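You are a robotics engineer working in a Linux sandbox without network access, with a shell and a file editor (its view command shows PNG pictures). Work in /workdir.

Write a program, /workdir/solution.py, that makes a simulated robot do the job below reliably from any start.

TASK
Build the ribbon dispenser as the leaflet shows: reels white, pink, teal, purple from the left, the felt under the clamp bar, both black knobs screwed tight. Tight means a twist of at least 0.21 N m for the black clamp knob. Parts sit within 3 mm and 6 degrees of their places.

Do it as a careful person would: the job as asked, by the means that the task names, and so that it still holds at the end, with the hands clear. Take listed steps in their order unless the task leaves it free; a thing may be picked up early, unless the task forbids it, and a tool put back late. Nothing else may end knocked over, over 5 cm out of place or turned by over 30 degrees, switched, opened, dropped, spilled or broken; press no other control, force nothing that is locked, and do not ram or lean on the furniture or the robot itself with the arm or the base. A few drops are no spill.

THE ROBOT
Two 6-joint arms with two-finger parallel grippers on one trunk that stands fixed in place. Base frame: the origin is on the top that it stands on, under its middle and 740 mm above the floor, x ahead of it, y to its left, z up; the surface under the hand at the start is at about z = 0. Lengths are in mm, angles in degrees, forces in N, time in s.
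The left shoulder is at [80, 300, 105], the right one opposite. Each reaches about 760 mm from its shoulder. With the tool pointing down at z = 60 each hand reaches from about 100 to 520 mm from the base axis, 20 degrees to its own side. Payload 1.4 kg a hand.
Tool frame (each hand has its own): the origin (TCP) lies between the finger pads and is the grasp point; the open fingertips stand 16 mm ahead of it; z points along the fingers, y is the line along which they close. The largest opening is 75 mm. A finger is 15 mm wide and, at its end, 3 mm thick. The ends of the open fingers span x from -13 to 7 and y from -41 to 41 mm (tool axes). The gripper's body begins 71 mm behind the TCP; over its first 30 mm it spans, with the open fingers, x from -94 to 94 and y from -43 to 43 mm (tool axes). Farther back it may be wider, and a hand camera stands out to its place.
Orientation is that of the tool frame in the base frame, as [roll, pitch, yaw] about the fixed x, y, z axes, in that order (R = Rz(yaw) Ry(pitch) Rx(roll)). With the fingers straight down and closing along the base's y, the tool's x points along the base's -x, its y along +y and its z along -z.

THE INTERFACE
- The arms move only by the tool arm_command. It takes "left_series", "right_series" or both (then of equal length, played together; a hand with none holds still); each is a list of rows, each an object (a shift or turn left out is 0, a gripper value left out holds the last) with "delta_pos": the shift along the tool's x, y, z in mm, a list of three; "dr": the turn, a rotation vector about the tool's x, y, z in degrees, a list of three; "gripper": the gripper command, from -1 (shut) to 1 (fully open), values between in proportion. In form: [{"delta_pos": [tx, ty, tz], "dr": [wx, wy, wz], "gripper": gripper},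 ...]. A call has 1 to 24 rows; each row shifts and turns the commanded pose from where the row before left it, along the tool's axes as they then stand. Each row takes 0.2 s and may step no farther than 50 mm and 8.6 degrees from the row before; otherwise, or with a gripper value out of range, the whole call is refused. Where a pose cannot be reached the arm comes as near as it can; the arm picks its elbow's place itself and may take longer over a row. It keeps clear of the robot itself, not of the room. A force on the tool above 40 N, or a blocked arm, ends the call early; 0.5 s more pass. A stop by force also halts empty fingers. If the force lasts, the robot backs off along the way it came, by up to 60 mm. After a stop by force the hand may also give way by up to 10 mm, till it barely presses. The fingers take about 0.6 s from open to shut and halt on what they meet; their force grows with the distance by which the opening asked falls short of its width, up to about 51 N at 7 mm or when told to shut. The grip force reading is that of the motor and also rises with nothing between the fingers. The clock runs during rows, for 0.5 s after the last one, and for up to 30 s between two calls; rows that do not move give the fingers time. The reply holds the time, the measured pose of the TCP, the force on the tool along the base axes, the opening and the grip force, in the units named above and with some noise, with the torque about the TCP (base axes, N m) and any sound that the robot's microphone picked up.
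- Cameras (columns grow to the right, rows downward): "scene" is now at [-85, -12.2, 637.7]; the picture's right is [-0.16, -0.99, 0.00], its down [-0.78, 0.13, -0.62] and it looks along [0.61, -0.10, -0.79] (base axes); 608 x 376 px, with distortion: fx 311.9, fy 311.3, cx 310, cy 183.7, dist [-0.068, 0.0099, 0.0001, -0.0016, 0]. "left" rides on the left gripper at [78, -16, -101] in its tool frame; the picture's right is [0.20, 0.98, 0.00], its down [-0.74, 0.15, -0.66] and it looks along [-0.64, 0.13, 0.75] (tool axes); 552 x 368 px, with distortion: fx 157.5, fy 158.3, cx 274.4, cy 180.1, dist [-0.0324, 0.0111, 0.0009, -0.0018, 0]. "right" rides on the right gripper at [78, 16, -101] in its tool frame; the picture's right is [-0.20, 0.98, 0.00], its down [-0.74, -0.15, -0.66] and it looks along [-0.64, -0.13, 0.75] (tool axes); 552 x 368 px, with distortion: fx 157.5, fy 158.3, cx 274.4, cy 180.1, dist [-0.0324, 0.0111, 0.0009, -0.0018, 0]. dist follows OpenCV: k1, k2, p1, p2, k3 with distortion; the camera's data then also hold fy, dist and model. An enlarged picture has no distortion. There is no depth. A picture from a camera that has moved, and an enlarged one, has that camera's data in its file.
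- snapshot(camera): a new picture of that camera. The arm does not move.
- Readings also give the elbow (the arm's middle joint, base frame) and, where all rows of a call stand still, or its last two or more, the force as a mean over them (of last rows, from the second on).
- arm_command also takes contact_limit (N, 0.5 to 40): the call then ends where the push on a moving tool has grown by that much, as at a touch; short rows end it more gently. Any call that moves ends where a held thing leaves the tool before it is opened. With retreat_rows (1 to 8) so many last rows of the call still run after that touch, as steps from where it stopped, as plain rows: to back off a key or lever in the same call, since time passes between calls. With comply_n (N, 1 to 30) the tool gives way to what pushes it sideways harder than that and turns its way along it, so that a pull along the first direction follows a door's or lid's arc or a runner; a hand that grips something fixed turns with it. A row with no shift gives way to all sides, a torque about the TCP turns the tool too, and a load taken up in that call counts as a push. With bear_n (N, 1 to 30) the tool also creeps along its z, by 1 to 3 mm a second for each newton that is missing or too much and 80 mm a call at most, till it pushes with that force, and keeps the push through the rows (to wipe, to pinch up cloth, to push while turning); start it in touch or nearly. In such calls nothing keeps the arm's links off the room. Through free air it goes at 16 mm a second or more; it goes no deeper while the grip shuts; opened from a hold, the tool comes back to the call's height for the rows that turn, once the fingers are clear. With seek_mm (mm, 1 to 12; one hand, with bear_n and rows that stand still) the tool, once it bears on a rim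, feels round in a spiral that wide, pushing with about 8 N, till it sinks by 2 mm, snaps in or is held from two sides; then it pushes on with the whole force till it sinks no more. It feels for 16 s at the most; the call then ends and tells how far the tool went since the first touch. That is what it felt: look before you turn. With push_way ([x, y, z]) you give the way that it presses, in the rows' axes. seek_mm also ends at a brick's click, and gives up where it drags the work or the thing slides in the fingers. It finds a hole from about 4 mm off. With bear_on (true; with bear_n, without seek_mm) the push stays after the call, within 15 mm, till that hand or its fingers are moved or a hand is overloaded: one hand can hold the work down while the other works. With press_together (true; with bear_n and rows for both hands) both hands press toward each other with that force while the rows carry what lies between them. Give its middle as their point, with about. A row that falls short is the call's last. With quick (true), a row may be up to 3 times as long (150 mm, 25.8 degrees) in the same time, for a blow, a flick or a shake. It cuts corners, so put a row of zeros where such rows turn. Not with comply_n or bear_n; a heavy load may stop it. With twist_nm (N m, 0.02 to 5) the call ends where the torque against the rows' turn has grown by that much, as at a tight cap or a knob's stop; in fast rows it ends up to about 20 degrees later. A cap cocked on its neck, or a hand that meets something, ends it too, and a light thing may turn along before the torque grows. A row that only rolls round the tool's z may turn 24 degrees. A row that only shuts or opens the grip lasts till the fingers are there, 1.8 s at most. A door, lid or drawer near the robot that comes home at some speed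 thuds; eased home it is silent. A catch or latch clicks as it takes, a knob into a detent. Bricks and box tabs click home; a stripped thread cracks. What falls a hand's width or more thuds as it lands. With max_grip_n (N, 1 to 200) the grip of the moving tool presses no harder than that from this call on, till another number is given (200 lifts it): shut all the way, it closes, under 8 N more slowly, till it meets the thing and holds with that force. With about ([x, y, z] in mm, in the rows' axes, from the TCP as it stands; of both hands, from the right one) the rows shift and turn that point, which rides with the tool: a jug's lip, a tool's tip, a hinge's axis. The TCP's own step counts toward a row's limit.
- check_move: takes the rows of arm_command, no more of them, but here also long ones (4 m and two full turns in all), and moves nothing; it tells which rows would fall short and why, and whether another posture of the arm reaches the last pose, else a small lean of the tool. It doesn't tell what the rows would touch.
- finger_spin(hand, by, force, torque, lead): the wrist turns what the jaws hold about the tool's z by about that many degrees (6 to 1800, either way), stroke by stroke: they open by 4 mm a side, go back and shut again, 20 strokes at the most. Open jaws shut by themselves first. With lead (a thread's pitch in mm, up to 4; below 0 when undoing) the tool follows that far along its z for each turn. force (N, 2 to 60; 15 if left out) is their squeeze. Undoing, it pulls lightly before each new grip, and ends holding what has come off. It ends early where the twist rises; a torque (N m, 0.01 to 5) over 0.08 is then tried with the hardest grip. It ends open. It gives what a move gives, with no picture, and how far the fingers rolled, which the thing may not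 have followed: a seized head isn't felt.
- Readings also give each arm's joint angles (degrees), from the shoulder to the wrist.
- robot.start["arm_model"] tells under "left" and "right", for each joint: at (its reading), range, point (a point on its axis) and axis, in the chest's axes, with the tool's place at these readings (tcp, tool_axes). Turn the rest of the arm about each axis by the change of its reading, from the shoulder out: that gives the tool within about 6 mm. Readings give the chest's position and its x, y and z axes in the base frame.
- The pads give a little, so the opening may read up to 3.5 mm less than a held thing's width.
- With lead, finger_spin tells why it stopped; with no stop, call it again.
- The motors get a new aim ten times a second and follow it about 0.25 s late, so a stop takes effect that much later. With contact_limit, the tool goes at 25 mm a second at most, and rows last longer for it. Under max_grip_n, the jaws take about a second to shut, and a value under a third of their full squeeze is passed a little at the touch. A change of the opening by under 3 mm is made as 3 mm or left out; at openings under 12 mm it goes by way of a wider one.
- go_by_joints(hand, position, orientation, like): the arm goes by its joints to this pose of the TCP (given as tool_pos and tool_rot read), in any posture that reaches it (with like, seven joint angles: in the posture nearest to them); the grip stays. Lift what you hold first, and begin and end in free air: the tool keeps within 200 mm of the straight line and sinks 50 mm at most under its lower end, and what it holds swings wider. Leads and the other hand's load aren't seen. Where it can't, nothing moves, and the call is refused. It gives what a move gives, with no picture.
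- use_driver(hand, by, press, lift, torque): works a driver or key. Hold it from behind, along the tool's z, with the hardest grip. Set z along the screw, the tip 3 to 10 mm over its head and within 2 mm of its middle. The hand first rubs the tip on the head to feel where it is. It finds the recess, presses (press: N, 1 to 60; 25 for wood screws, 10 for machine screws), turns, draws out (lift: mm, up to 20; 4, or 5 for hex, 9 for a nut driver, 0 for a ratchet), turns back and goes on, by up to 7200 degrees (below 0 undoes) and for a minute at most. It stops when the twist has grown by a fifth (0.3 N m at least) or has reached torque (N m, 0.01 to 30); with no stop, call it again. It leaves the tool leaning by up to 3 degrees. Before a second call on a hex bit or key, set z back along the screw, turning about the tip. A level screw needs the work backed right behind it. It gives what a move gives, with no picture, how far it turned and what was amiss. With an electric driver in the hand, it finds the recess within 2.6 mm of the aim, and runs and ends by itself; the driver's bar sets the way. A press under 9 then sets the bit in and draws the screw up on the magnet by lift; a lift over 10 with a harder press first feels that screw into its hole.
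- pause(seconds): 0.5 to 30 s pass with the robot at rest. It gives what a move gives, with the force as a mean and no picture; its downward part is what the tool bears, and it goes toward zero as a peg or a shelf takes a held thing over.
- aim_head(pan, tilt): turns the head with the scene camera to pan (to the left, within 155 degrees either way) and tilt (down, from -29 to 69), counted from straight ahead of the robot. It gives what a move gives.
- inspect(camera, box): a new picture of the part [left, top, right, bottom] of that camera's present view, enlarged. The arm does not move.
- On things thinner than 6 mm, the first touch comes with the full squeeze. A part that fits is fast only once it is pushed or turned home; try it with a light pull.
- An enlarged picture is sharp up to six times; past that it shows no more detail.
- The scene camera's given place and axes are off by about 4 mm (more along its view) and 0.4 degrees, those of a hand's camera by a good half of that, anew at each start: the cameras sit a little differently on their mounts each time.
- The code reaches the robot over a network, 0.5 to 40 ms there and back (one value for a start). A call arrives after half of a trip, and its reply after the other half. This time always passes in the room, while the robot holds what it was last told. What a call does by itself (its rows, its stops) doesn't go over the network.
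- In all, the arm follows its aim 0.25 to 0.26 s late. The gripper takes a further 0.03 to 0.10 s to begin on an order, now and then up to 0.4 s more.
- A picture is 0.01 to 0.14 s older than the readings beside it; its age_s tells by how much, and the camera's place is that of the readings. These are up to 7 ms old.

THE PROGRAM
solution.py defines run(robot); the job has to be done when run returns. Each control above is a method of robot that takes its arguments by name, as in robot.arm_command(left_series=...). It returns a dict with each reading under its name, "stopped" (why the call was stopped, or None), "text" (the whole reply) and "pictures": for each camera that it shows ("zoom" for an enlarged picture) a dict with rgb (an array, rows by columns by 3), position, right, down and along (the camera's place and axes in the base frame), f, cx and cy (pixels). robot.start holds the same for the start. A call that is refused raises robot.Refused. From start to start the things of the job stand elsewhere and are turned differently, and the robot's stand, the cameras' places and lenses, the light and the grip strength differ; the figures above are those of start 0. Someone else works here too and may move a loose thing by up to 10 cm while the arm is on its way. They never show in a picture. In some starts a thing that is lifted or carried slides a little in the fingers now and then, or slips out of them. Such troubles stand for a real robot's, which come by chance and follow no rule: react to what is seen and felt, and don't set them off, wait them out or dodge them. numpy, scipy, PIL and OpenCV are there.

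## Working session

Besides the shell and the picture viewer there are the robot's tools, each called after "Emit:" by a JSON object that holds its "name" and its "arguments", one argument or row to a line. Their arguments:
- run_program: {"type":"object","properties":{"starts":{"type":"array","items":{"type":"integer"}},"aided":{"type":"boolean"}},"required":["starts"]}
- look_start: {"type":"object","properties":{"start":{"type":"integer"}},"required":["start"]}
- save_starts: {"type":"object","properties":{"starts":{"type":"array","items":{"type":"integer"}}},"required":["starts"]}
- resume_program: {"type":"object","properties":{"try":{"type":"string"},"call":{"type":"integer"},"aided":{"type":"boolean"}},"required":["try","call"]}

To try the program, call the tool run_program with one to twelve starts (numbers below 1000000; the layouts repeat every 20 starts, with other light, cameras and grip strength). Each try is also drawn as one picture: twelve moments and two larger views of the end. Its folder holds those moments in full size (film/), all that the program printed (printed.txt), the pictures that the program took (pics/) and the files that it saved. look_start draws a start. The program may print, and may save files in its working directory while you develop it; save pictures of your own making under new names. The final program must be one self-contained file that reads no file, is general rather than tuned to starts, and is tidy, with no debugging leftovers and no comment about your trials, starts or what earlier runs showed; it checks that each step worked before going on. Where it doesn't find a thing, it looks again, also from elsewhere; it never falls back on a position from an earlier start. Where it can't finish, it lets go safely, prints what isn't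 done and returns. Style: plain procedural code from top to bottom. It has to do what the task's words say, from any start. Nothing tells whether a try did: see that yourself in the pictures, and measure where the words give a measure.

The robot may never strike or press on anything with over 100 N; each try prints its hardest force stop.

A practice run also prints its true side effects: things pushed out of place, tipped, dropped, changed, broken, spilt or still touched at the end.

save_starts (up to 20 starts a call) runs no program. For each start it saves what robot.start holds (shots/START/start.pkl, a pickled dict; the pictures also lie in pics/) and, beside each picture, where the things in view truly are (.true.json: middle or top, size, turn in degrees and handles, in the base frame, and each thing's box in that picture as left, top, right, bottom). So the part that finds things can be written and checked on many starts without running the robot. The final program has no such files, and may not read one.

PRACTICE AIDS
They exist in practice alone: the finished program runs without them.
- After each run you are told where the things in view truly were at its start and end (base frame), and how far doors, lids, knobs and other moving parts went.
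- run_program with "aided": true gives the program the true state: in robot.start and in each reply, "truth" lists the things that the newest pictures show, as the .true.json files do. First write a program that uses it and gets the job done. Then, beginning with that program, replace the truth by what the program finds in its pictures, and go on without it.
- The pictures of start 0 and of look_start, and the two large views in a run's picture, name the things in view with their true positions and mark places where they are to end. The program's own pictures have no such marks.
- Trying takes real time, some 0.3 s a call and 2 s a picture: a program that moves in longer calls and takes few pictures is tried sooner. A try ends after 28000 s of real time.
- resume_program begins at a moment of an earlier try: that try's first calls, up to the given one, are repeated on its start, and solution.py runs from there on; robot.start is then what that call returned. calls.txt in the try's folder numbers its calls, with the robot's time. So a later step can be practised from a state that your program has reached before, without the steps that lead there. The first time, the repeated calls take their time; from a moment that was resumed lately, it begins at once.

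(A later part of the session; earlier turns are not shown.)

```bash
cd /workdir && cat src/c_fit.py src/d_arm.py
```

```text
# ---------------------------------------------------------------- pictures and fitting shapes to them
# Poses are chains of named frames and fixed transforms. A view is a picture with its camera's chain. A body is a
# shape with its chain. Fitting changes the named frames until the bodies' edges lie on the pictures' edges.

def chained(frames, chain):
    T = np.eye(4)
    for link in chain:
        T = T @ (frames[link] if isinstance(link, str) else link)
    return T


def camera_pose(picture):
    T = np.eye(4)
    axes = np.c_[picture["right"], picture["down"], picture["along"]]
    T[:3, :3] = Rotation.from_matrix(axes).as_matrix()
    T[:3, 3] = picture["position"]
    return T


def make_view(picture, chain):
    rgb = np.ascontiguousarray(picture["rgb"][:, :, :3])
    return {"chain": chain, "rgb": rgb, "smooth": cv2.GaussianBlur(rgb.astype(np.float32), (0, 0), 0.8),
            "focal": np.array([picture["f"], picture.get("fy", picture["f"])], float),
            "centre": np.array([picture["cx"], picture["cy"]], float) - 0.5,
            "dist": np.array(picture.get("dist", np.zeros(5)), float), "size": np.array(rgb.shape[1::-1])}


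def project(view, points):
    """Pixels of points given in the camera's axes."""
    xy = np.clip(points[:, :2] / np.maximum(points[:, 2:], 1.0), -3, 3)
    k1, k2, p1, p2, k3 = view["dist"]
    x, y = xy.T
    r2 = x * x + y * y
    gain = 1 + r2 * (k1 + r2 * (k2 + r2 * k3))
    bent = np.c_[x * gain + 2 * p1 * x * y + p2 * (r2 + 2 * x * x), y * gain + 2 * p2 * x * y + p1 * (r2 + 2 * y * y)]
    return bent * view["focal"] + view["centre"]


def sample(image, pixels):
    pixels = np.asarray(pixels, np.float32)
    return cv2.remap(image, pixels[..., 0], pixels[..., 1], cv2.INTER_LINEAR, borderMode=cv2.BORDER_REPLICATE)


def edge_distances(view):
    """For each of 12 edge directions, how far every pixel is from an edge of about that direction."""
    if "distances" not in view:
        level = cv2.GaussianBlur(np.log(view["smooth"] + 20), (0, 0), 0.8)
        gx, gy = cv2.Scharr(level, cv2.CV_32F, 1, 0) / 32, cv2.Scharr(level, cv2.CV_32F, 0, 1) / 32
        best = np.argmax(gx ** 2 + gy ** 2, axis=2)[:, :, None]
        gx, gy = np.take_along_axis(gx, best, 2)[:, :, 0], np.take_along_axis(gy, best, 2)[:, :, 0]
        low = max(0.018, 3 * np.median(np.hypot(gx, gy))) * 1e4
        found = cv2.Canny((gx * 1e4).astype(np.int16), (gy * 1e4).astype(np.int16), low, 1.6 * low, L2gradient=True)
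        direction = np.degrees(np.arctan2(gy, gx))
        maps = []
        for k in range(12):
            fitting = (found > 0) & (np.abs((direction - 15 * k + 90) % 180 - 90) < 17)
            distance = cv2.distanceTransform((~fitting).astype(np.uint8), cv2.DIST_L2, 3)
            maps.append(np.pad(np.minimum(distance, 99), 1, constant_values=99))
        view["distances"] = np.array(maps)
    return view["distances"]


def visible_edges(frames, view, body, scenery, free=()):
    """A body's visible edge samples in a view: pixels, normals, weights and the pixels' slopes by the free frames."""
    camera, T = chained(frames, view["chain"]), chained(frames, body["chain"])
    rows = outline_samples(body["shape"], carry(inv(T), camera[:3, 3]))
    world = carry(T, rows[:, :3])
    local = carry(inv(camera), world)
    pixels = project(view, local)
    keep = (local[:, 2] > 20) & np.all((pixels > 2) & (pixels < view["size"] - 3), axis=1)
    for other in [body] + [b for b in scenery if b["name"] != body["name"] and b["spares"] != view["chain"][0]]:
        if not keep.any():
            break
        back = inv(chained(frames, other["chain"]))
        for planes, _ in other["shape"]["solids"]:
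            grown = -0.15 if other is body else other["halo"]
            keep[keep] = ~hidden_by(planes, carry(back, camera[:3, 3]), carry(back, world[keep]), grown)
    rows, world, local, pixels = rows[keep], world[keep], local[keep], pixels[keep]
    run = project(view, local + 0.1 * rows[:, 3:6] @ (camera[:3, :3].T @ T[:3, :3]).T) - pixels
    weights = rows[:, 12] * np.minimum(1, np.linalg.norm(run, axis=1) * 10 * SPACING / 5)
    by_point = np.stack([project(view, local + 0.01 * camera[k, :3]) - pixels for k in range(3)], axis=2) * 100
    slopes = np.zeros((len(rows), 2, 6 * len(free)))
    for chain, sign in ((body["chain"], 1), (view["chain"], -1)):
        for i, link in enumerate(chain):
            if isinstance(link, str) and link in free:
                F, k = chained(frames, chain[:i + 1]), 6 * list(free).index(link)
                swing = np.radians(np.cross(F[:3, :3].T, (world - F[:3, 3])[:, None]))
                slopes[:, :, k:k + 3] += sign * by_point @ F[:3, :3]
                slopes[:, :, k + 3:k + 6] += sign * by_point @ swing.transpose(0, 2, 1)
    return pixels, unit(run[:, ::-1] * (1, -1)), weights, slopes


def match_edges(view, pixels, normals, reach):
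    """For each sample, how far along its normal the likeliest picture edge lies, and how clear that edge is."""
    steps = np.arange(-reach - 2, reach + 3)
    lines = pixels[:, None] + steps[:, None] * normals[:, None]
    along = 1.3 * (normals[:, ::-1] * (1, -1))[:, None]
    colours = (sample(view["smooth"], lines - along) + sample(view["smooth"], lines)
               + sample(view["smooth"], lines + along)) / 3
    change = (colours[:, 2:] - colours[:, :-2]) / (colours.mean(axis=(1, 2), keepdims=True) + 20)
    strength = np.linalg.norm(change, axis=2)
    before, middle, after = strength[:, :-2], strength[:, 1:-1], strength[:, 2:]
    clear = np.where((middle >= before) & (middle > after), np.clip((middle - 0.03) / 0.15, 0, 1), 0)
    merit = clear * (1 + np.minimum(middle, 1)) * np.exp(-(steps[2:-2] / reach) ** 2)
    at = np.arange(len(pixels)), merit.argmax(axis=1)
    bend = np.minimum(before[at] - 2 * middle[at] + after[at], -1e-6)
    return steps[2:-2][at[1]] + np.clip(0.5 * (before[at] - after[at]) / bend, -0.5, 0.5), clear[at]


def search(frames, views, bodies, scenery, spreads, tries=3000):
    """Coarse fit: an annealed random search over the frames named in spreads. Returns the share of edges met."""
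    random = np.random.default_rng(0)
    sigma = np.concatenate(list(spreads.values()))
    tables = []
    for view in views:
        seen = [visible_edges(frames, view, body, scenery, spreads) for body in bodies]
        pixels, normals, weights, slopes = (np.concatenate(part) for part in zip(*seen))
        if weights.sum() > 5:
            pick = np.searchsorted(np.cumsum(weights), np.linspace(0.002, 0.998, 160) * weights.sum())
            turn = np.round(np.degrees(np.arctan2(normals[pick, 1], normals[pick, 0])) / 15).astype(int) % 12
            tables.append((edge_distances(view), pixels[pick], turn, slopes[pick] * sigma, weights.sum()))
    if not tables:
        return 0.0
    _, sway, ways = np.linalg.svd(np.vstack([t[3].reshape(-1, len(sigma)) for t in tables]), full_matrices=False)
    sway = sway / np.sqrt(160 * len(tables)) + 1e-6
    guesses = random.normal(size=(tries, len(sigma))) * 1.2
    guesses[0] = 0
    blur = max(3.0, 0.25 * np.sqrt(np.sum(sway[:3] ** 2)))
    while True:
        score = 0.0
        for distances, pixels, turn, slopes, weight in tables:
            spots = (guesses @ (slopes @ ways.T).reshape(-1, len(sigma)).T).reshape(len(guesses), -1, 2) + pixels + 1.5
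            column = np.clip(spots[..., 0], 0, distances.shape[2] - 1).astype(int)
            row = np.clip(spots[..., 1], 0, distances.shape[1] - 1).astype(int)
            score = score + weight * np.mean(1 / (1 + (distances[turn, row, column] / blur) ** 2), axis=1)
        score = score / sum(t[4] for t in tables)
        order = np.argsort(0.004 * np.sum(guesses ** 2, axis=1) - score)
        if blur < 1.3:
            break
        best = guesses[order[:tries // 40]]
        jitter = np.minimum(0.6, 0.9 * blur / sway) * random.uniform(0.2, 1, size=(14 * len(best), 1))
        guesses = np.vstack([best, np.repeat(best, 14, axis=0) + jitter * random.normal(size=jitter.shape)])
        blur *= 0.82
    for name, step in zip(spreads, (guesses[order[0]] @ ways * sigma).reshape(-1, 6)):
        frames[name] = nudged(frames[name], step)
    return score[order[0]]


def refine(frames, views, bodies, scenery, spreads, expected, reaches=(6, 4, 3, 2, 2)):
    """Fine fit by robust least squares, drawn toward the expected frames. Returns each body's share of edges met."""
    prior = 1 / np.concatenate(list(spreads.values())) ** 2
    for reach in reaches:
        slopes, misses, weights, met = [np.zeros((0, len(prior)))], [[]], [[]], {b["name"]: [0, 0] for b in bodies}
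        for view in views:
            for body in bodies:
                pixels, normals, weight, slope = visible_edges(frames, view, body, scenery, spreads)
                if len(pixels):
                    miss, clear = match_edges(view, pixels, normals, reach)
                    slopes.append(np.einsum("ni,nij->nj", normals, slope))
                    misses.append(miss)
                    weights.append(weight * clear)
                    met[body["name"]][0] += np.sum(weight * (clear > 0.15) * (np.abs(miss) < 1.3))
                    met[body["name"]][1] += np.sum(weight)
        slopes, misses, weights = np.vstack(slopes), np.concatenate(misses), np.concatenate(weights)
        drift = np.concatenate([step_between(expected[name], frames[name]) for name in spreads])
        step = np.zeros(len(prior))
        for width in (0.5 * reach, 0.35 * reach, 0.3 * reach):
            trust = 0.25 * weights / (1 + ((misses - slopes @ step) / width) ** 2)
            normal = slopes.T @ (slopes * trust[:, None]) + np.diag(prior)
            step = np.linalg.solve(normal, slopes.T @ (trust * misses) - prior * drift)
        for name, part in zip(spreads, step.reshape(-1, 6)):
            frames[name] = nudged(frames[name], part)
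    doubt = dict(zip(spreads, np.sqrt(np.diag(np.linalg.inv(normal))).reshape(-1, 6)))
    return {name: good / max(total, 15) for name, (good, total) in met.items()}, doubt


def make_body(name, form, chain, halo=1.0, spares=None):
    """A body hides what lies behind it or within its halo, except from the camera that it spares."""
    return {"name": name, "shape": form, "chain": chain, "halo": halo, "spares": spares}


# ---------------------------------------------------------------- the arms
# Readings come from the motors and differ from the true pose. Each arm keeps an estimate of that difference (six
# joint offsets and a shift), which is renewed whenever its camera has placed the hand. Goals are true poses.

JOINTS = [0, 1, 3, 4, 5, 6]
OFFSET_SPREAD = np.array([1, 1, 1, 1.5, 1.5, 1.5, 3, 3, 3]) ** 2


class Failed(Exception):
    """A step of the job did not work."""


def make_arm(start, hand):
    model, chest = start["arm_model"][hand], np.array(start["chest position"])
    rest = pose(model["tcp"] + chest)
    rest[:3, :3] = Rotation.from_matrix(np.transpose(model["tool_axes"])).as_matrix()
    return {"at": np.array(model["at"])[JOINTS], "range": np.array(model["range"])[JOINTS], "rest": rest,
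            "point": np.array(model["point"])[JOINTS] + chest, "axis": unit(np.array(model["axis"])[JOINTS]),
            "offsets": np.zeros(9), "aim": pose(start[hand + "_tool_pos"], *start[hand + "_tool_rot"]),
            "holds": None, "lag": np.full(6, 0.15), "way": 0.0}


def forward(arm, joints):
    """The tool's pose at these joint angles, its slopes by them (mm and degrees a degree), and the joints' places."""
    T, axes, points = np.eye(4), [], []
    for axis, point, angle in zip(arm["axis"], arm["point"], joints - arm["at"]):
        axes.append(T[:3, :3] @ axis)
        points.append(carry(T, point))
        turn = np.eye(4)
        turn[:3, :3] = cv2.Rodrigues(axis * np.radians(angle))[0]
        turn[:3, 3] = point - turn[:3, :3] @ point
        T = T @ turn
    T = T @ arm["rest"]
    return T, np.vstack([np.radians(np.cross(axes, T[:3, 3] - points)).T, np.transpose(axes)]), np.array(points)


def gap(A, B):
    """The shift and turn from A to B along the base's axes."""
    return np.r_[B[:3, 3] - A[:3, 3], np.degrees(cv2.Rodrigues(B[:3, :3] @ A[:3, :3].T)[0].ravel())]


def bridged(A, shift_and_turn):
    """A shifted and turned along the base's axes."""
    return nudged(A, (np.reshape(shift_and_turn, (2, 3)) @ A[:3, :3]).ravel())


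def solve_joints(arm, goal, joints=None):
    """Joint angles for a pose, and the least room (degrees) that they leave; far below 0 if it is out of reach."""
    joints = np.array(arm["at"] if joints is None else joints, float)
    weight = np.array([1, 1, 1, 4, 4, 4.0])
    for _ in range(40):
        T, slopes, _ = forward(arm, joints)
        miss, slopes = gap(T, goal) * weight, slopes * weight[:, None]
        if np.linalg.norm(miss) < 0.02:
            room = np.minimum(joints - arm["range"][:, 0], arm["range"][:, 1] - joints)
            return joints, np.min(room - (0, 0, 22, 0, 0, 0))
        step = np.linalg.solve(slopes.T @ slopes + 0.01 * np.eye(6), slopes.T @ miss)
        joints += step * min(1, 20 / np.abs(step).max())
        joints[2] = max(joints[2], 4)
    return joints, -100.0


def offset_slopes(arm, joints):
    return np.c_[forward(arm, joints)[1], np.eye(6, 3)]


def take_reading(job, reply):
    job["reply"] = reply
    for hand, arm in job["arms"].items():
        arm["read"] = pose(reply[hand + "_tool_pos"], *reply[hand + "_tool_rot"])
        arm["joints"] = np.array(reply[hand + "_joint angles"])[JOINTS]
        arm["opening"] = reply[hand + "_gripper_width"]
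        job["frames"][hand] = bridged(arm["read"], offset_slopes(arm, arm["joints"]) @ arm["offsets"])
    return reply


def learn_offsets(job, hand):
    """Renew the arm's offsets so that they explain where its camera has just placed the hand."""
    arm = job["arms"][hand]
    slopes = offset_slopes(arm, arm["joints"])
    miss = gap(arm["read"], job["frames"][hand]) - slopes @ arm["offsets"]
    spread = slopes * OFFSET_SPREAD
    arm["offsets"] += spread.T @ np.linalg.solve(spread @ slopes.T + 1e-6 * np.eye(6), miss)


def as_read(arm, goal):
    """The reading at which the tool truly is at goal."""
    joints = solve_joints(arm, goal, arm["joints"])[0] - arm["offsets"][:6]
    return bridged(goal, -offset_slopes(arm, joints) @ arm["offsets"])


def rows_between(A, B, stride, turn=7.0):
    whole = gap(A, B)
    count = int(max(1, np.ceil(np.linalg.norm(whole[:3]) / stride), np.ceil(np.linalg.norm(whole[3:]) / turn)))
    stations = [bridged(A, whole * k / count) for k in range(count + 1)]
    steps = [step_between(a, b) for a, b in zip(stations, stations[1:])]
    return [{"delta_pos": s[:3].tolist(), "dr": s[3:].tolist()} for s in steps]


def grip_value(opening):
    return float(np.clip(opening / 37.5 - 1, -1, 1))


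def lifted(arm, T, height, tilt):
    """T raised to height, with the fingers tilted away from the shoulder by so many degrees more."""
    outward = unit((T[:3, 3] - arm["point"][0]) * (1, 1, 0))
    return bridged(T, np.r_[0, 0, max(0, height - T[2, 3]), tilt * np.cross(outward, UP)])


def within_reach(arm, aim):
    """The aim, tilted as little as it takes to keep the joints off their ends."""
    for tilt in range(0, 31, 3):
        tilted = lifted(arm, aim, aim[2, 3], tilt)
        if solve_joints(arm, tilted, arm["joints"])[1] > 0.5:
            return tilted
    return aim


def send(job, hand, aims, stride=30.0, opening=None):
    """Lead the commanded pose through aims (as read). Returns why the arm stopped short, or None."""
    arm, rows = job["arms"][hand], []
    for aim in aims:
        aim = within_reach(arm, aim)
        rows += rows_between(arm["aim"], aim, stride)
        arm["aim"] = aim
    if opening is not None:
        rows[0]["gripper"] = grip_value(opening)
    for first in range(0, len(rows), 24):
        reply = take_reading(job, job["robot"].arm_command(**{hand + "_series": rows[first:first + 24]}))
        log(job, 'send', hand, len(rows), 'at', job["frames"][hand][:3, 3], 'lag', gap(arm["read"], arm["aim"]), 'F', reply[hand + "_contact_force"], 'w', arm["opening"], reply["stopped"] or '', [l for l in reply["text"].split("\n") if not l.startswith(('left_','right_','chest','head','t:'))] or '')  # DBG
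        if reply["stopped"] or "out of reach" in reply["text"]:
            arm["aim"] = arm["read"]
            return reply["stopped"] or "out of reach"
    return None


def move(job, hand, *goals, **options):
    """Move through true poses."""
    arm = job["arms"][hand]
    return send(job, hand, [as_read(arm, goal) for goal in goals], **options)


def set_grip(job, hand, opening, force=200):
    rows = [{"gripper": grip_value(opening)}]
    reply = take_reading(job, job["robot"].arm_command(**{hand + "_series": rows}, max_grip_n=force))
    log(job, 'grip', hand, opening, '->', reply[hand + "_gripper_width"], reply[hand + "_grasp_force"], 'F', reply[hand + "_contact_force"], reply["stopped"] or '')  # DBG
    return job["arms"][hand]["opening"]


def pointing(position, yaw=0.0, tilt=0.0):
    """A tool pose: fingers down, closing along y and the camera at -x; then tilted forward and turned by yaw."""
    return pose(position, y=-tilt, z=yaw) @ np.diag([-1.0, 1, -1, 1])
```

```bash
cd /workdir && cat src/e_look.py src/f_route.py
```

```text
# ---------------------------------------------------------------- looking at the things

def kind_of(name):
    return "reel" if name in REEL_ORDER else name.split()[0]


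def body_of(job, name):
    """A part as a body. Its frame is given in that of its holder (a hand or the base), if it has one."""
    holder = job["holder"].get(name)
    halo = -0.3 if name in BOARDS else 0.3
    return make_body(name, SHAPES[kind_of(name)], [holder, name] if holder else [name], halo)


def place_of(job, name):
    return chained(job["frames"], body_of(job, name)["chain"])


def hand_over(job, name, holder):
    """From now on the part moves with holder (None: it lies by itself)."""
    T = place_of(job, name)
    job["frames"][name] = inv(job["frames"][holder]) @ T if holder else T
    job["holder"][name] = holder


def fingers_of(job, hand, opening=None):
    half = (opening or job["arms"][hand]["opening"]) / 2
    return [make_body(f"{hand} finger {side}", FINGERS[side], [hand, pose((0, side * half, 0))]) for side in (-1, 1)]


def scenery(job):
    """Everything that may hide an edge from a camera."""
    bodies = [body_of(job, name) for name in job["holder"]] + [make_body("feet", FEET, [])]
    for hand, arm in job["arms"].items():
        points, cube = forward(arm, arm["joints"])[2], np.vstack(prism(circle(38, count=8), -34, 34, 2))
        links = shape(solids=[(points[k] + cube, points[k + 1] + cube) for k in (0, 1, 2)])
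        bodies += fingers_of(job, hand) + [make_body("palm", PALM, [hand], 2.0), make_body("arm", links, [], 1.0, hand),
                                           make_body("camera", CAMERAS[hand], [hand], 1.0, hand)]
    return bodies


def corners_of(job, *names):
    return np.vstack([carry(place_of(job, n), points) for n in names for _, points in SHAPES[kind_of(n)]["solids"]])


def look(job, camera, points=None, margin=8.0):
    """A new view: the camera's whole picture, or an enlarged one around points (with a margin in mm)."""
    whole = job["whole"][camera]
    if points is None:
        return make_view(job["robot"].snapshot(camera=camera)["pictures"][camera], whole["chain"])
    local = carry(inv(chained(job["frames"], whole["chain"])), points)
    local[:, 2] = np.maximum(local[:, 2], 20)
    pixels, room = project(whole, local), margin * whole["focal"] / local[:, 2:]
    low, high = np.clip([(pixels - room).min(axis=0), (pixels + room).max(axis=0)], 0, whole["size"])
    half = np.maximum((high - low) / 2, whole["size"] / 11)
    middle = np.clip((low + high) / 2, half, whole["size"] - half)
    box = [int(v) for v in np.r_[middle - half, middle + half]]
    return make_view(job["robot"].inspect(camera=camera, box=box)["pictures"]["zoom"], whole["chain"])


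def fit(job, views, names, spreads, coarse=()):
    """Fit the frames in spreads to the named parts' edges. Each (frame, parts) in coarse is searched for first."""
    frames = job["frames"]
    spreads = {name: np.array(spread, float) for name, spread in spreads.items()}
    expected, others = dict(frames), scenery(job)
    for frame, parts in coarse:
        search(frames, views, [body_of(job, n) for n in parts], others, {frame: spreads[frame]})
    met, doubt = refine(frames, views, [body_of(job, n) for n in names], others, spreads, expected)
    log(job, 'fit', {k: round(float(v), 2) for k, v in met.items()}, *[f"{k}: {step_between(expected[k], frames[k])} +-{doubt[k]}" for k in spreads])  # DBG
    for view in views: shot(job, view, [body_of(job, n) for n in names], others)  # DBG
    for hand in job["arms"]:
        if hand in spreads:
            learn_offsets(job, hand)
    return met


def calibrate_mount(job, hand):
    """Place the hand's camera on the hand by looking at the open fingers. Returns whether they were seen well."""
    frames, mount = job["frames"], hand + " mount"
    view = look(job, hand, carry(frames[hand], [(6, y, z) for y in (-58, 58) for z in (16, -45)]), 3)
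    spreads, expected = {mount: np.array([2.5, 2.5, 4.5, 0.2, 0.2, 0.2])}, dict(frames)
    search(frames, [view], fingers_of(job, hand), [], spreads)
    met = refine(frames, [view], fingers_of(job, hand), [], spreads, expected)[0]
    log(job, 'mount', hand, met, step_between(expected[mount], frames[mount]))  # DBG
    shot(job, view, fingers_of(job, hand), [])  # DBG
    if min(met.values()) < 0.75:
        frames[mount] = expected[mount]
    return min(met.values()) >= 0.75


def begin(robot):
    start = robot.start
    job = {"robot": robot, "frames": {"scene": camera_pose(start["pictures"]["scene"])}, "holder": {}, "done": [],
           "arms": {hand: make_arm(start, hand) for hand in SIDE},
           "whole": {"scene": make_view(start["pictures"]["scene"], ["scene"])}}
    take_reading(job, start)
    for hand in SIDE:
        job["frames"][hand + " mount"] = inv(job["frames"][hand]) @ camera_pose(start["pictures"][hand])
        job["whole"][hand] = make_view(start["pictures"][hand], [hand, hand + " mount"])
    return job


# ---------------------------------------------------------------- keeping clear

def solids_of(frames, bodies):
    """The bodies' convex solids in the robot's frame: planes, corners and bounding box."""
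    found = []
    for body in bodies:
        T = chained(frames, body["chain"])
        for planes, points in body["shape"]["solids"]:
            points = carry(T, points)
            found.append((planes @ inv(T), points, points.min(axis=0), points.max(axis=0)))
    return found


def obstacles(job, hand, without=()):
    names = [name for name, holder in job["holder"].items() if holder != hand and name not in without]
    bodies = [body_of(job, name) for name in names]
    if "base" in names:
        bodies += [make_body("backdrop", STUDS_AND_BACKDROP, ["base"]), make_body("feet", FEET, [])]
    return solids_of(job["frames"], bodies)


def separation(solids, others, least=30.0):
    """The least distance between two sets of solids, counted up to least. It is negative where they overlap."""
    for planes, points, low, high in solids:
        for other_planes, other_points, other_low, other_high in others:
            apart = max(np.max(low - other_high), np.max(other_low - high))
            if apart < least:
                apart = max(apart, np.max((other_points @ planes[:, :3].T).min(axis=0) + planes[:, 3]),
                            np.max((points @ other_planes[:, :3].T).min(axis=0) + other_planes[:, 3]))
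                least = min(least, apart)
    return least


def clearance(job, hand, poses, others, opening=None, floor=True):
    """The least distance of the hand and its load at these poses from the other solids, and from the table."""
    load = [body_of(job, name) for name, holder in job["holder"].items() if holder == hand]
    bodies = fingers_of(job, hand, opening) + [make_body("", form, [hand]) for form in (PALM, CAMERAS[hand])] + load
    solids = [found for T in poses for found in solids_of({**job["frames"], hand: T}, bodies)]
    return separation(solids, others, min([30.0] + [low[2] for _, _, low, _ in solids if floor]))


def least_room(arm, poses):
    """The least room that the joints have left at these poses."""
    joints, rooms = None, []
    for T in poses:
        joints, room = solve_joints(arm, T, joints)
        rooms.append(room)
        if room < -50:
            break
    return min(rooms)


def stations(A, B, stride=25.0):
    whole = gap(A, B)
    count = int(max(np.linalg.norm(whole[:3]) / stride, np.linalg.norm(whole[3:]) / 12)) + 1
    return [bridged(A, whole * k / count) for k in range(count + 1)]


def plan_way(job, hand, goal, opening):
    """The lowest way across to above goal that is clear of everything, as a row of poses."""
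    arm, start, others = job["arms"][hand], job["frames"][hand], obstacles(job, hand)
    best = None
    for height in min(start[2, 3], goal[2, 3]) + np.arange(0, 150, 15):
        for tilt in (0, 12, 25):
            way = stations(lifted(arm, start, height, tilt), lifted(arm, goal, height, tilt))
            room = least_room(arm, way)
            clear = clearance(job, hand, way, others, max(opening or 0, arm["opening"]))
            merit = min(clear, 16) + 0.5 * min(room, 3) - 0.01 * height - 0.01 * tilt
            if best is None or merit > best[0]:
                best = merit, way, clear, room
            if room >= 3:
                break
        if best[2] >= 16 and best[3] >= 3:
            break
    log(job, 'travel', hand, 'z', round(best[1][0][2, 3]), round(best[1][-1][2, 3]), 'clear', round(best[2], 1), 'room', round(best[3], 1))  # DBG
    return best[1]


def travel(job, hand, goal, opening=None):
    """Go up, across and down to goal."""
    arm = job["arms"][hand]
    for _ in range(3):
        start, way = job["frames"][hand], plan_way(job, hand, goal, opening)
        first = lifted(arm, start, min(start[2, 3] + 25, way[0][2, 3]), 0)
        stop = move(job, hand, first, way[0], way[0], way[-1], goal, opening=opening)
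        if stop is None:
            return
        if stop != "out of reach":
            break
    raise Failed(f"the {hand} arm was stopped on its way")


def reach(job, hand, goal, tolerance=1.0, stride=8.0, tries=3):
    """Go straight to a goal nearby, and make up for what the arm trails."""
    arm = job["arms"][hand]
    for _ in range(tries):
        if send(job, hand, [bridged(arm["aim"], gap(job["frames"][hand], goal))], stride):
            raise Failed(f"the {hand} hand met something")
        if np.linalg.norm(gap(job["frames"][hand], goal)[:3]) < tolerance:
            break


def park(job, hand):
    spot = pointing((135, 490 * SIDE[hand], 150), 35 * SIDE[hand], 8)
    if np.linalg.norm(gap(job["frames"][hand], spot)) > 40:
        travel(job, hand, spot)
```

```bash
cd /workdir && cat src/g_handle.py src/h_screw.py
```

```text
# ---------------------------------------------------------------- picking and placing

ROUGH, FINE = (6, 6, 6, 2.5, 2.5, 2.5), (2, 2, 2, 0.5, 0.5, 0.5)
LYING = (3, 3, 3, 2, 2, 2)
HALF_TURN = pose(z=180)


def tip_at(point, yaw, tilt):
    """The tool's pose with the middle of the fingertips' ends at point."""
    return pointing(point, yaw, tilt) @ pose((0, 0, -16))


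def strip_handling(kind, tip, force, level):
    return {"hands": ("left", "right"), "width": 22, "force": force, "open": 42, "entry": STUD_TOP - level, "let go": 4,
            "grips": [tip_at((0, 24, tip + 0.1 * tilt), -90, tilt) for tilt in (5, 15, 25, 35)],
            "alike": [np.eye(4), HALF_TURN], "probes": [(0, -STUD_Y, 0), (0, STUD_Y, 0)], "tolerance": (0.9, 0.9)}


HANDLING = {
    "felt": strip_handling("felt", -1.0, 15, BASE_TOP),
    "bar": strip_handling("bar", 1.0, 35, BASE_TOP + THICKNESS["felt"]),
    "knob": {"hands": ("right", "left"), "width": 26, "force": 35, "open": 44, "entry": STUD_TOP - CLAMP_TOP, "let go": 7,
             "grips": [tip_at((0, 0, 3 + 0.1 * tilt), 0, tilt) for tilt in (5, 20, 35)],
             "alike": [pose(z=turn) for turn in range(0, 360, 20)], "probes": [(0, 0, 0)], "tolerance": (0.8, 0.8)},
    "upright": {"hands": ("left", "right"), "width": 11.5, "force": 200, "open": 28, "entry": TAB, "let go": 1.3,
                "grips": [pointing((14, 0, 62), 0, tilt) for tilt in (25, 32, 40, 48)], "alike": [np.eye(4), HALF_TURN],
                "probes": [(-30, 0, 0), (30, 0, 0)], "tolerance": (0.7, 0.6)},
    "reel": {"hands": ("right", "left"), "width": 29.5, "force": 30, "open": 46, "entry": 43.4, "let go": 6,
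             "grips": [tip_at((0, 0, 13), 0, tilt) for tilt in (25, 32, 40, 48)],
             "alike": [flip @ pose(y=turn) for flip in (np.eye(4), HALF_TURN) for turn in range(0, 360, 15)],
             "probes": [(-9, 0, -24), (9, 0, -24)], "tolerance": (1.5, 0.6)}}


def standing(job):
    return [name for name, holder in job["holder"].items() if holder not in SIDE]


def place_hand(job, hand):
    """Find the hand's true pose from all that its camera sees."""
    return fit(job, [look(job, hand)], standing(job), {hand: ROUGH}, [(hand, standing(job))])


def in_hand(job, name, scale=1.0):
    """How far a held part may have moved: mostly between the pads, and about the line along which they close."""
    closing = job["frames"][name][1, :3] ** 2
    return scale * np.r_[1.0 - 0.7 * closing, 0.3 + 0.9 * closing]


def plan_grip(job, name, seat):
    """The best hand, grip, and turns of the part onto its like (where it lies, and at its seat)."""
    rule, lying, goal = HANDLING[kind_of(name)], place_of(job, name), job["frames"]["base"] @ seat
    seats = rule["alike"] if kind_of(name) == "knob" else [np.eye(4)]
    best = (-np.inf,)
    for rank, hand in enumerate(rule["hands"]):
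        arm, things = job["arms"][hand], obstacles(job, hand, BOARDS + (name,))
        boards = obstacles(job, hand, [n for n in job["holder"] if n not in BOARDS])
        for order, grip in enumerate(rule["grips"]):
            cost = 1.5 * rank + 0.3 * order
            if -cost < best[0]:
                break
            rooms = [least_room(arm, [moved(goal @ turn @ grip, (0, 0, z)) for z in (0, rule["entry"] + 15)]) for turn in seats]
            facing = [(goal @ turn @ grip)[0, 0] for turn in seats]
            k = int(np.argmax(np.minimum(rooms, 8) - 0.1 * np.array(facing)))
            cost += 0.6 * max(0, 8 - rooms[k])
            for turn in rule["alike"]:
                T = lying @ turn @ grip
                away = np.linalg.norm(gap(T, goal @ seats[k] @ grip)[3:])
                merit = -cost - 0.005 * away
                if T[2, 2] > -0.5 or merit < best[0]:
                    continue
                merit -= 0.6 * max(0, 6 - least_room(arm, [T, moved(T, (0, 0, 45))]))
                if merit > best[0]:
                    merit -= max(0, 8 - clearance(job, hand, [T, moved(T, (0, 0, 25))], things, rule["open"], False))
                    merit -= 2 * max(0, 1 - clearance(job, hand, [T], boards, rule["open"], kind_of(name) != "felt"))
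                if merit > best[0]:
                    best = merit, hand, grip, turn, seats[k]
    log(job, 'PLAN', name, round(best[0], 1), *([best[1], 'tilt', round(180 - lean(best[2])), 'pick', step_between(pointing((0, 0, 0)), lying @ best[3] @ best[2])[3:], 'seat', round(heading(best[4]))] if len(best) > 1 else []))  # DBG
    if best[0] < -15:
        raise Failed(f"no way to take hold of {name}")
    return best[1:]


def clear_way(job, hand):
    """Send the other hand aside."""
    other = "left" if hand == "right" else "right"
    if SIDE[other] * job["frames"][other][1, 3] < 400:
        park(job, other)


def see_lying(job, hand, name):
    met = fit(job, [look(job, hand, corners_of(job, name), 15)], standing(job), {hand: FINE, name: LYING}, [(name, [name])])
    if met[name] < 0.5:
        raise Failed(f"{name} is not where it was")


def see_held(job, hand, name):
    width = job["arms"][hand]["opening"]
    if abs(width - HANDLING[kind_of(name)]["width"]) > 4:
        raise Failed(f"{name} is not in the hand")
    met = fit(job, [look(job, hand, corners_of(job, name))], [name], {name: in_hand(job, name, 2.5)}, [(name, [name])])
    if met[name] < 0.45:
        raise Failed(f"{name} has slipped")


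def take(job, hand, name, grip):
    rule, frames = HANDLING[kind_of(name)], job["frames"]
    clear_way(job, hand)
    travel(job, hand, moved(place_of(job, name) @ grip, (0, 0, 45)), rule["open"])
    place_hand(job, hand)
    for height in (22, 0):
        see_lying(job, hand, name)
        reach(job, hand, moved(place_of(job, name) @ grip, (0, 0, height)), 1.2, tries=2 if height else 3)
    see_lying(job, hand, name)
    if np.linalg.norm(gap(frames[hand], place_of(job, name) @ grip)[:3]) > 1.8:
        reach(job, hand, place_of(job, name) @ grip)
    log(job, 'GRIP', name, step_between(place_of(job, name) @ grip, frames[hand]))  # DBG
    set_grip(job, hand, 0, rule["force"])
    hand_over(job, name, hand)
    reach(job, hand, moved(frames[hand], (0, 0, 30)), tries=1)
    see_held(job, hand, name)
    log(job, 'HELD', name, step_between(inv(grip), frames[name]))  # DBG


def built_up(job):
    return ["base"] + [name for name, holder in job["holder"].items() if holder == "base"]


def look_at_seat(job, hand, name, seat):
    """Views of a part near its seat, with the base around it. A strip's far end is seen by the head."""
    base = job["frames"]["base"]
    if name in THICKNESS:
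        return [look(job, hand, carry(base @ seat, np.vstack(prism(rectangle(65, 60, 40, 60), 0, 40, 2)))),
                look(job, "scene", carry(base @ seat, np.vstack(prism(rectangle(22, 45, 8, -75), 0, 40, 2))))]
    around = np.vstack(prism(rectangle(58, 50, 5, np.clip(seat[1, 3], -80, 80)), BASE_TOP, BASE_TOP + 1, 2))
    return [look(job, hand, np.vstack([corners_of(job, name), carry(base, around)]))]


def watch(job, hand, name, seat):
    """Find the held part and the base in the same pictures. Returns how far its probe points are from their places."""
    built, probes = built_up(job), HANDLING[kind_of(name)]["probes"]
    met = fit(job, look_at_seat(job, hand, name, seat), built + [name], {hand: FINE, name: in_hand(job, name)},
              [(hand, built), (name, [name])])
    if met[name] < 0.5:
        see_held(job, hand, name)
    if met["base"] < 0.5:
        raise Failed("the base is not where it was")
    return carry(inv(job["frames"]["base"] @ seat) @ place_of(job, name), probes) - probes


def ease_in(job, hand, name, seat):
    """Line the held part up above the entry and lower it. Where it catches, shake it to and fro under a light push."""
    arm, frames, rule = job["arms"][hand], job["frames"], HANDLING[kind_of(name)]
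    entry, push, wanted, stuck, height = rule["entry"], 0.0, None, 0, np.inf
    for _ in range(36):
        miss = watch(job, hand, name, seat)
        before, height, top = height, miss[:, 2].mean(), miss[:, 2].max()
        aside = np.max(np.abs(miss[:, :2]) / rule["tolerance"])
        log(job, 'MISS', step_between(frames["base"] @ seat, place_of(job, name)), round(height - entry, 1), round(aside, 1), round(push, 1), stuck)  # DBG
        inside = top < entry - 3 and aside < 5
        if inside and top < rule["let go"] + 0.3 * stuck:
            return
        if miss[:, 2].min() > entry + 1:
            push, stuck, wanted = 0.0, 0, entry + (6 if height > entry + 9 else -3 if aside < 1 else 3.5)
        else:
            push = max(0, push + height - wanted) if wanted is not None else 0.0
            stuck = stuck + 1 if push > 3 and before - height < 1.2 else 0
            wanted = max(height - min((6 if stuck else 9) - push, 8 if inside else 5), rule["let go"] - 4)
        step = gap(frames[hand], moved(frames["base"] @ seat, (0, 0, wanted)) @ inv(frames[name]))
        aim = bridged(arm["aim"], step * ((1, 1, 1, 0, 0, 0.5) if stuck else 1))
        shakes = []
        if stuck > (0 if inside else 1):
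            way = frames["base"][:3, :3] @ seat[:3, :3] @ unit(miss.mean(axis=0) * (1, 1, 0))
            way = np.cross(way, UP) if stuck % 3 == 0 else way
            shakes = [moved(aim, way * swing * (7 if inside else 3.5)) for swing in (-1, -1, 0.8, 0.8, -0.6, -0.6)]
        if send(job, hand, shakes + [aim], 4):
            raise Failed(f"{name} met something")
    raise Failed(f"{name} does not go in")


def see_seated(job, hand, name, seat):
    """How far the part is from its seat: mm sideways, mm too high, and degrees of tilt."""
    probes, sway = HANDLING[kind_of(name)]["probes"], 1.5
    met = fit(job, look_at_seat(job, hand, name, seat), built_up(job), {hand: FINE, name: (1, 1, 2.5, sway, sway, 0.7)},
              [(hand, ["base"]), (name, [name])])
    miss = step_between(seat, job["frames"][name])
    log(job, 'FINAL', name, miss, round(met[name], 2))  # DBG
    if met[name] < 0.5:
        raise Failed(f"{name} is not in its place")
    return np.linalg.norm(miss[:2]), np.max((carry(inv(seat) @ job["frames"][name], probes) - probes)[:, 2]), np.linalg.norm(miss[3:5])


def put_in(job, hand, name, seat, above):
    """Carry the held part to its seat, and let it go there. It is to come to rest so many mm above the seat."""
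    rule, frames = HANDLING[kind_of(name)], job["frames"]
    travel(job, hand, moved(frames["base"] @ seat, (0, 0, rule["entry"] + 14)) @ inv(frames[name]))
    see_held(job, hand, name)
    place_hand(job, hand)
    ease_in(job, hand, name, seat)
    set_grip(job, hand, rule["width"] + 9)
    frames[name], job["holder"][name] = moved(seat, (0, 0, above)), "base"
    reach(job, hand, moved(frames[hand], (0, 0, 42 if kind_of(name) == "upright" else 30)), tries=1)
    aside, high, tilt = see_seated(job, hand, name, seat)
    if aside > 2 or high > above + 2.2 or tilt > 4:
        raise Failed(f"{name} is not down in its place")


# ---------------------------------------------------------------- screwing the knobs down

TIGHT_READING = 0.55    # N m as read: about 0.1 of it is the wrist's friction, the rest is twice the least twist asked


def plan_strokes(job, name):
    """The hand that can turn the knob farthest in one stroke, the yaw at which a stroke begins, and its angle."""
    centre, best = place_of(job, name)[:3, 3], (0,)
    for hand, arm in job["arms"].items():
        things, free = obstacles(job, hand, [n for n in job["holder"] if n in (name, "felt", "bar")]), 0
        for yaw in range(-210, 211, 15):
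            poses = [pointing(centre + (0, 0, z), yaw) for z in (21, 60)]
            outward = centre - arm["point"][0]
            fine = (abs(yaw - np.degrees(np.arctan2(outward[1], outward[0]))) < 130 and least_room(arm, poses) > 5
                    and clearance(job, hand, poses[:1], things, 40, False) > 8)
            free = free + 1 if fine else 0
            angle = min(180, (free - 1) // 2 * 30)
            merit = angle - 0.05 * np.linalg.norm(outward) + 0.01 * free
            if angle >= 60 and merit > best[0]:
                best = merit, hand, yaw - ((free - 1) * 15 - angle) / 2, angle
    log(job, 'STROKES', name, best)  # DBG
    if not best[0]:
        raise Failed(f"no hand can turn {name}")
    return best[1:]


def roll(job, hand, angle, pace, **options):
    """Turn the tool about its z. Returns the twist that it then exerts, and whether the torque stopped it."""
    arm, count = job["arms"][hand], int(np.ceil(abs(angle) / pace))
    reply = take_reading(job, job["robot"].arm_command(**{hand + "_series": [{"dr": [0, 0, angle / count]}] * count}, **options))
    arm["aim"] = arm["read"] if reply["stopped"] or "out of reach" in reply["text"] else arm["aim"] @ pose(z=angle)
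    log(job, 'roll', round(angle), reply[hand + "_moment"], reply[hand + "_contact_force"], arm["opening"], (reply["stopped"] or '')[:60])  # DBG
    return reply[hand + "_moment"][2], bool(reply["stopped"])


def screw_down(job, name, seat):
    """Turn the knob down stroke by stroke, till it is on the bar and bears the twist."""
    frames = job["frames"]
    hand, first, angle = plan_strokes(job, name)

    def above_knob(height):
        return pointing(carry(frames["base"] @ seat, (0, 0, frames[name][2, 3] - seat[2, 3] + height)), first)

    def turned():
        return (first - heading(frames[hand] @ pointing((0, 0, 0))) + 60) % 360 - 60

    clear_way(job, hand)
    travel(job, hand, above_knob(50), 42)
    place_hand(job, hand)
    reach(job, hand, above_knob(35), tries=1)
    for _ in range(int(3600 / angle)):
        aside, high, tilt = see_seated(job, hand, name, seat @ pose(z=heading(frames[name]) - heading(seat)))
        if aside > 2.5 or high > 9:
            raise Failed(f"{name} is not on its stud")
        reach(job, hand, above_knob(20.5), 1.3)
        if set_grip(job, hand, 0, 200 if high < 1.2 else 30) < 20:
            raise Failed(f"the fingers missed {name}")
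        if high > 4:
            send(job, hand, [moved(job["arms"][hand]["aim"], (0, 0, -3))])
        twist, held = roll(job, hand, angle, 12, twist_nm=0.2)
        firm = 0
        while held and firm < 2 and turned() < angle + 6:
            twist = roll(job, hand, 3, 3)[0]
            firm = firm + 1 if twist > TIGHT_READING else 0
            held = twist > 0.1 or high < 1.2
        set_grip(job, hand, 42)
        if firm == 2:
            reach(job, hand, moved(frames[hand], (0, 0, 30)), tries=1)
            if see_seated(job, hand, name, seat @ pose(z=heading(frames[name]) - heading(seat)))[1] > 1:
                raise Failed(f"{name} is jammed above the bar")
            log(job, 'TIGHT', name, twist)  # DBG
            return
        roll(job, hand, -turned(), 16)
    raise Failed(f"{name} does not get tight")
```

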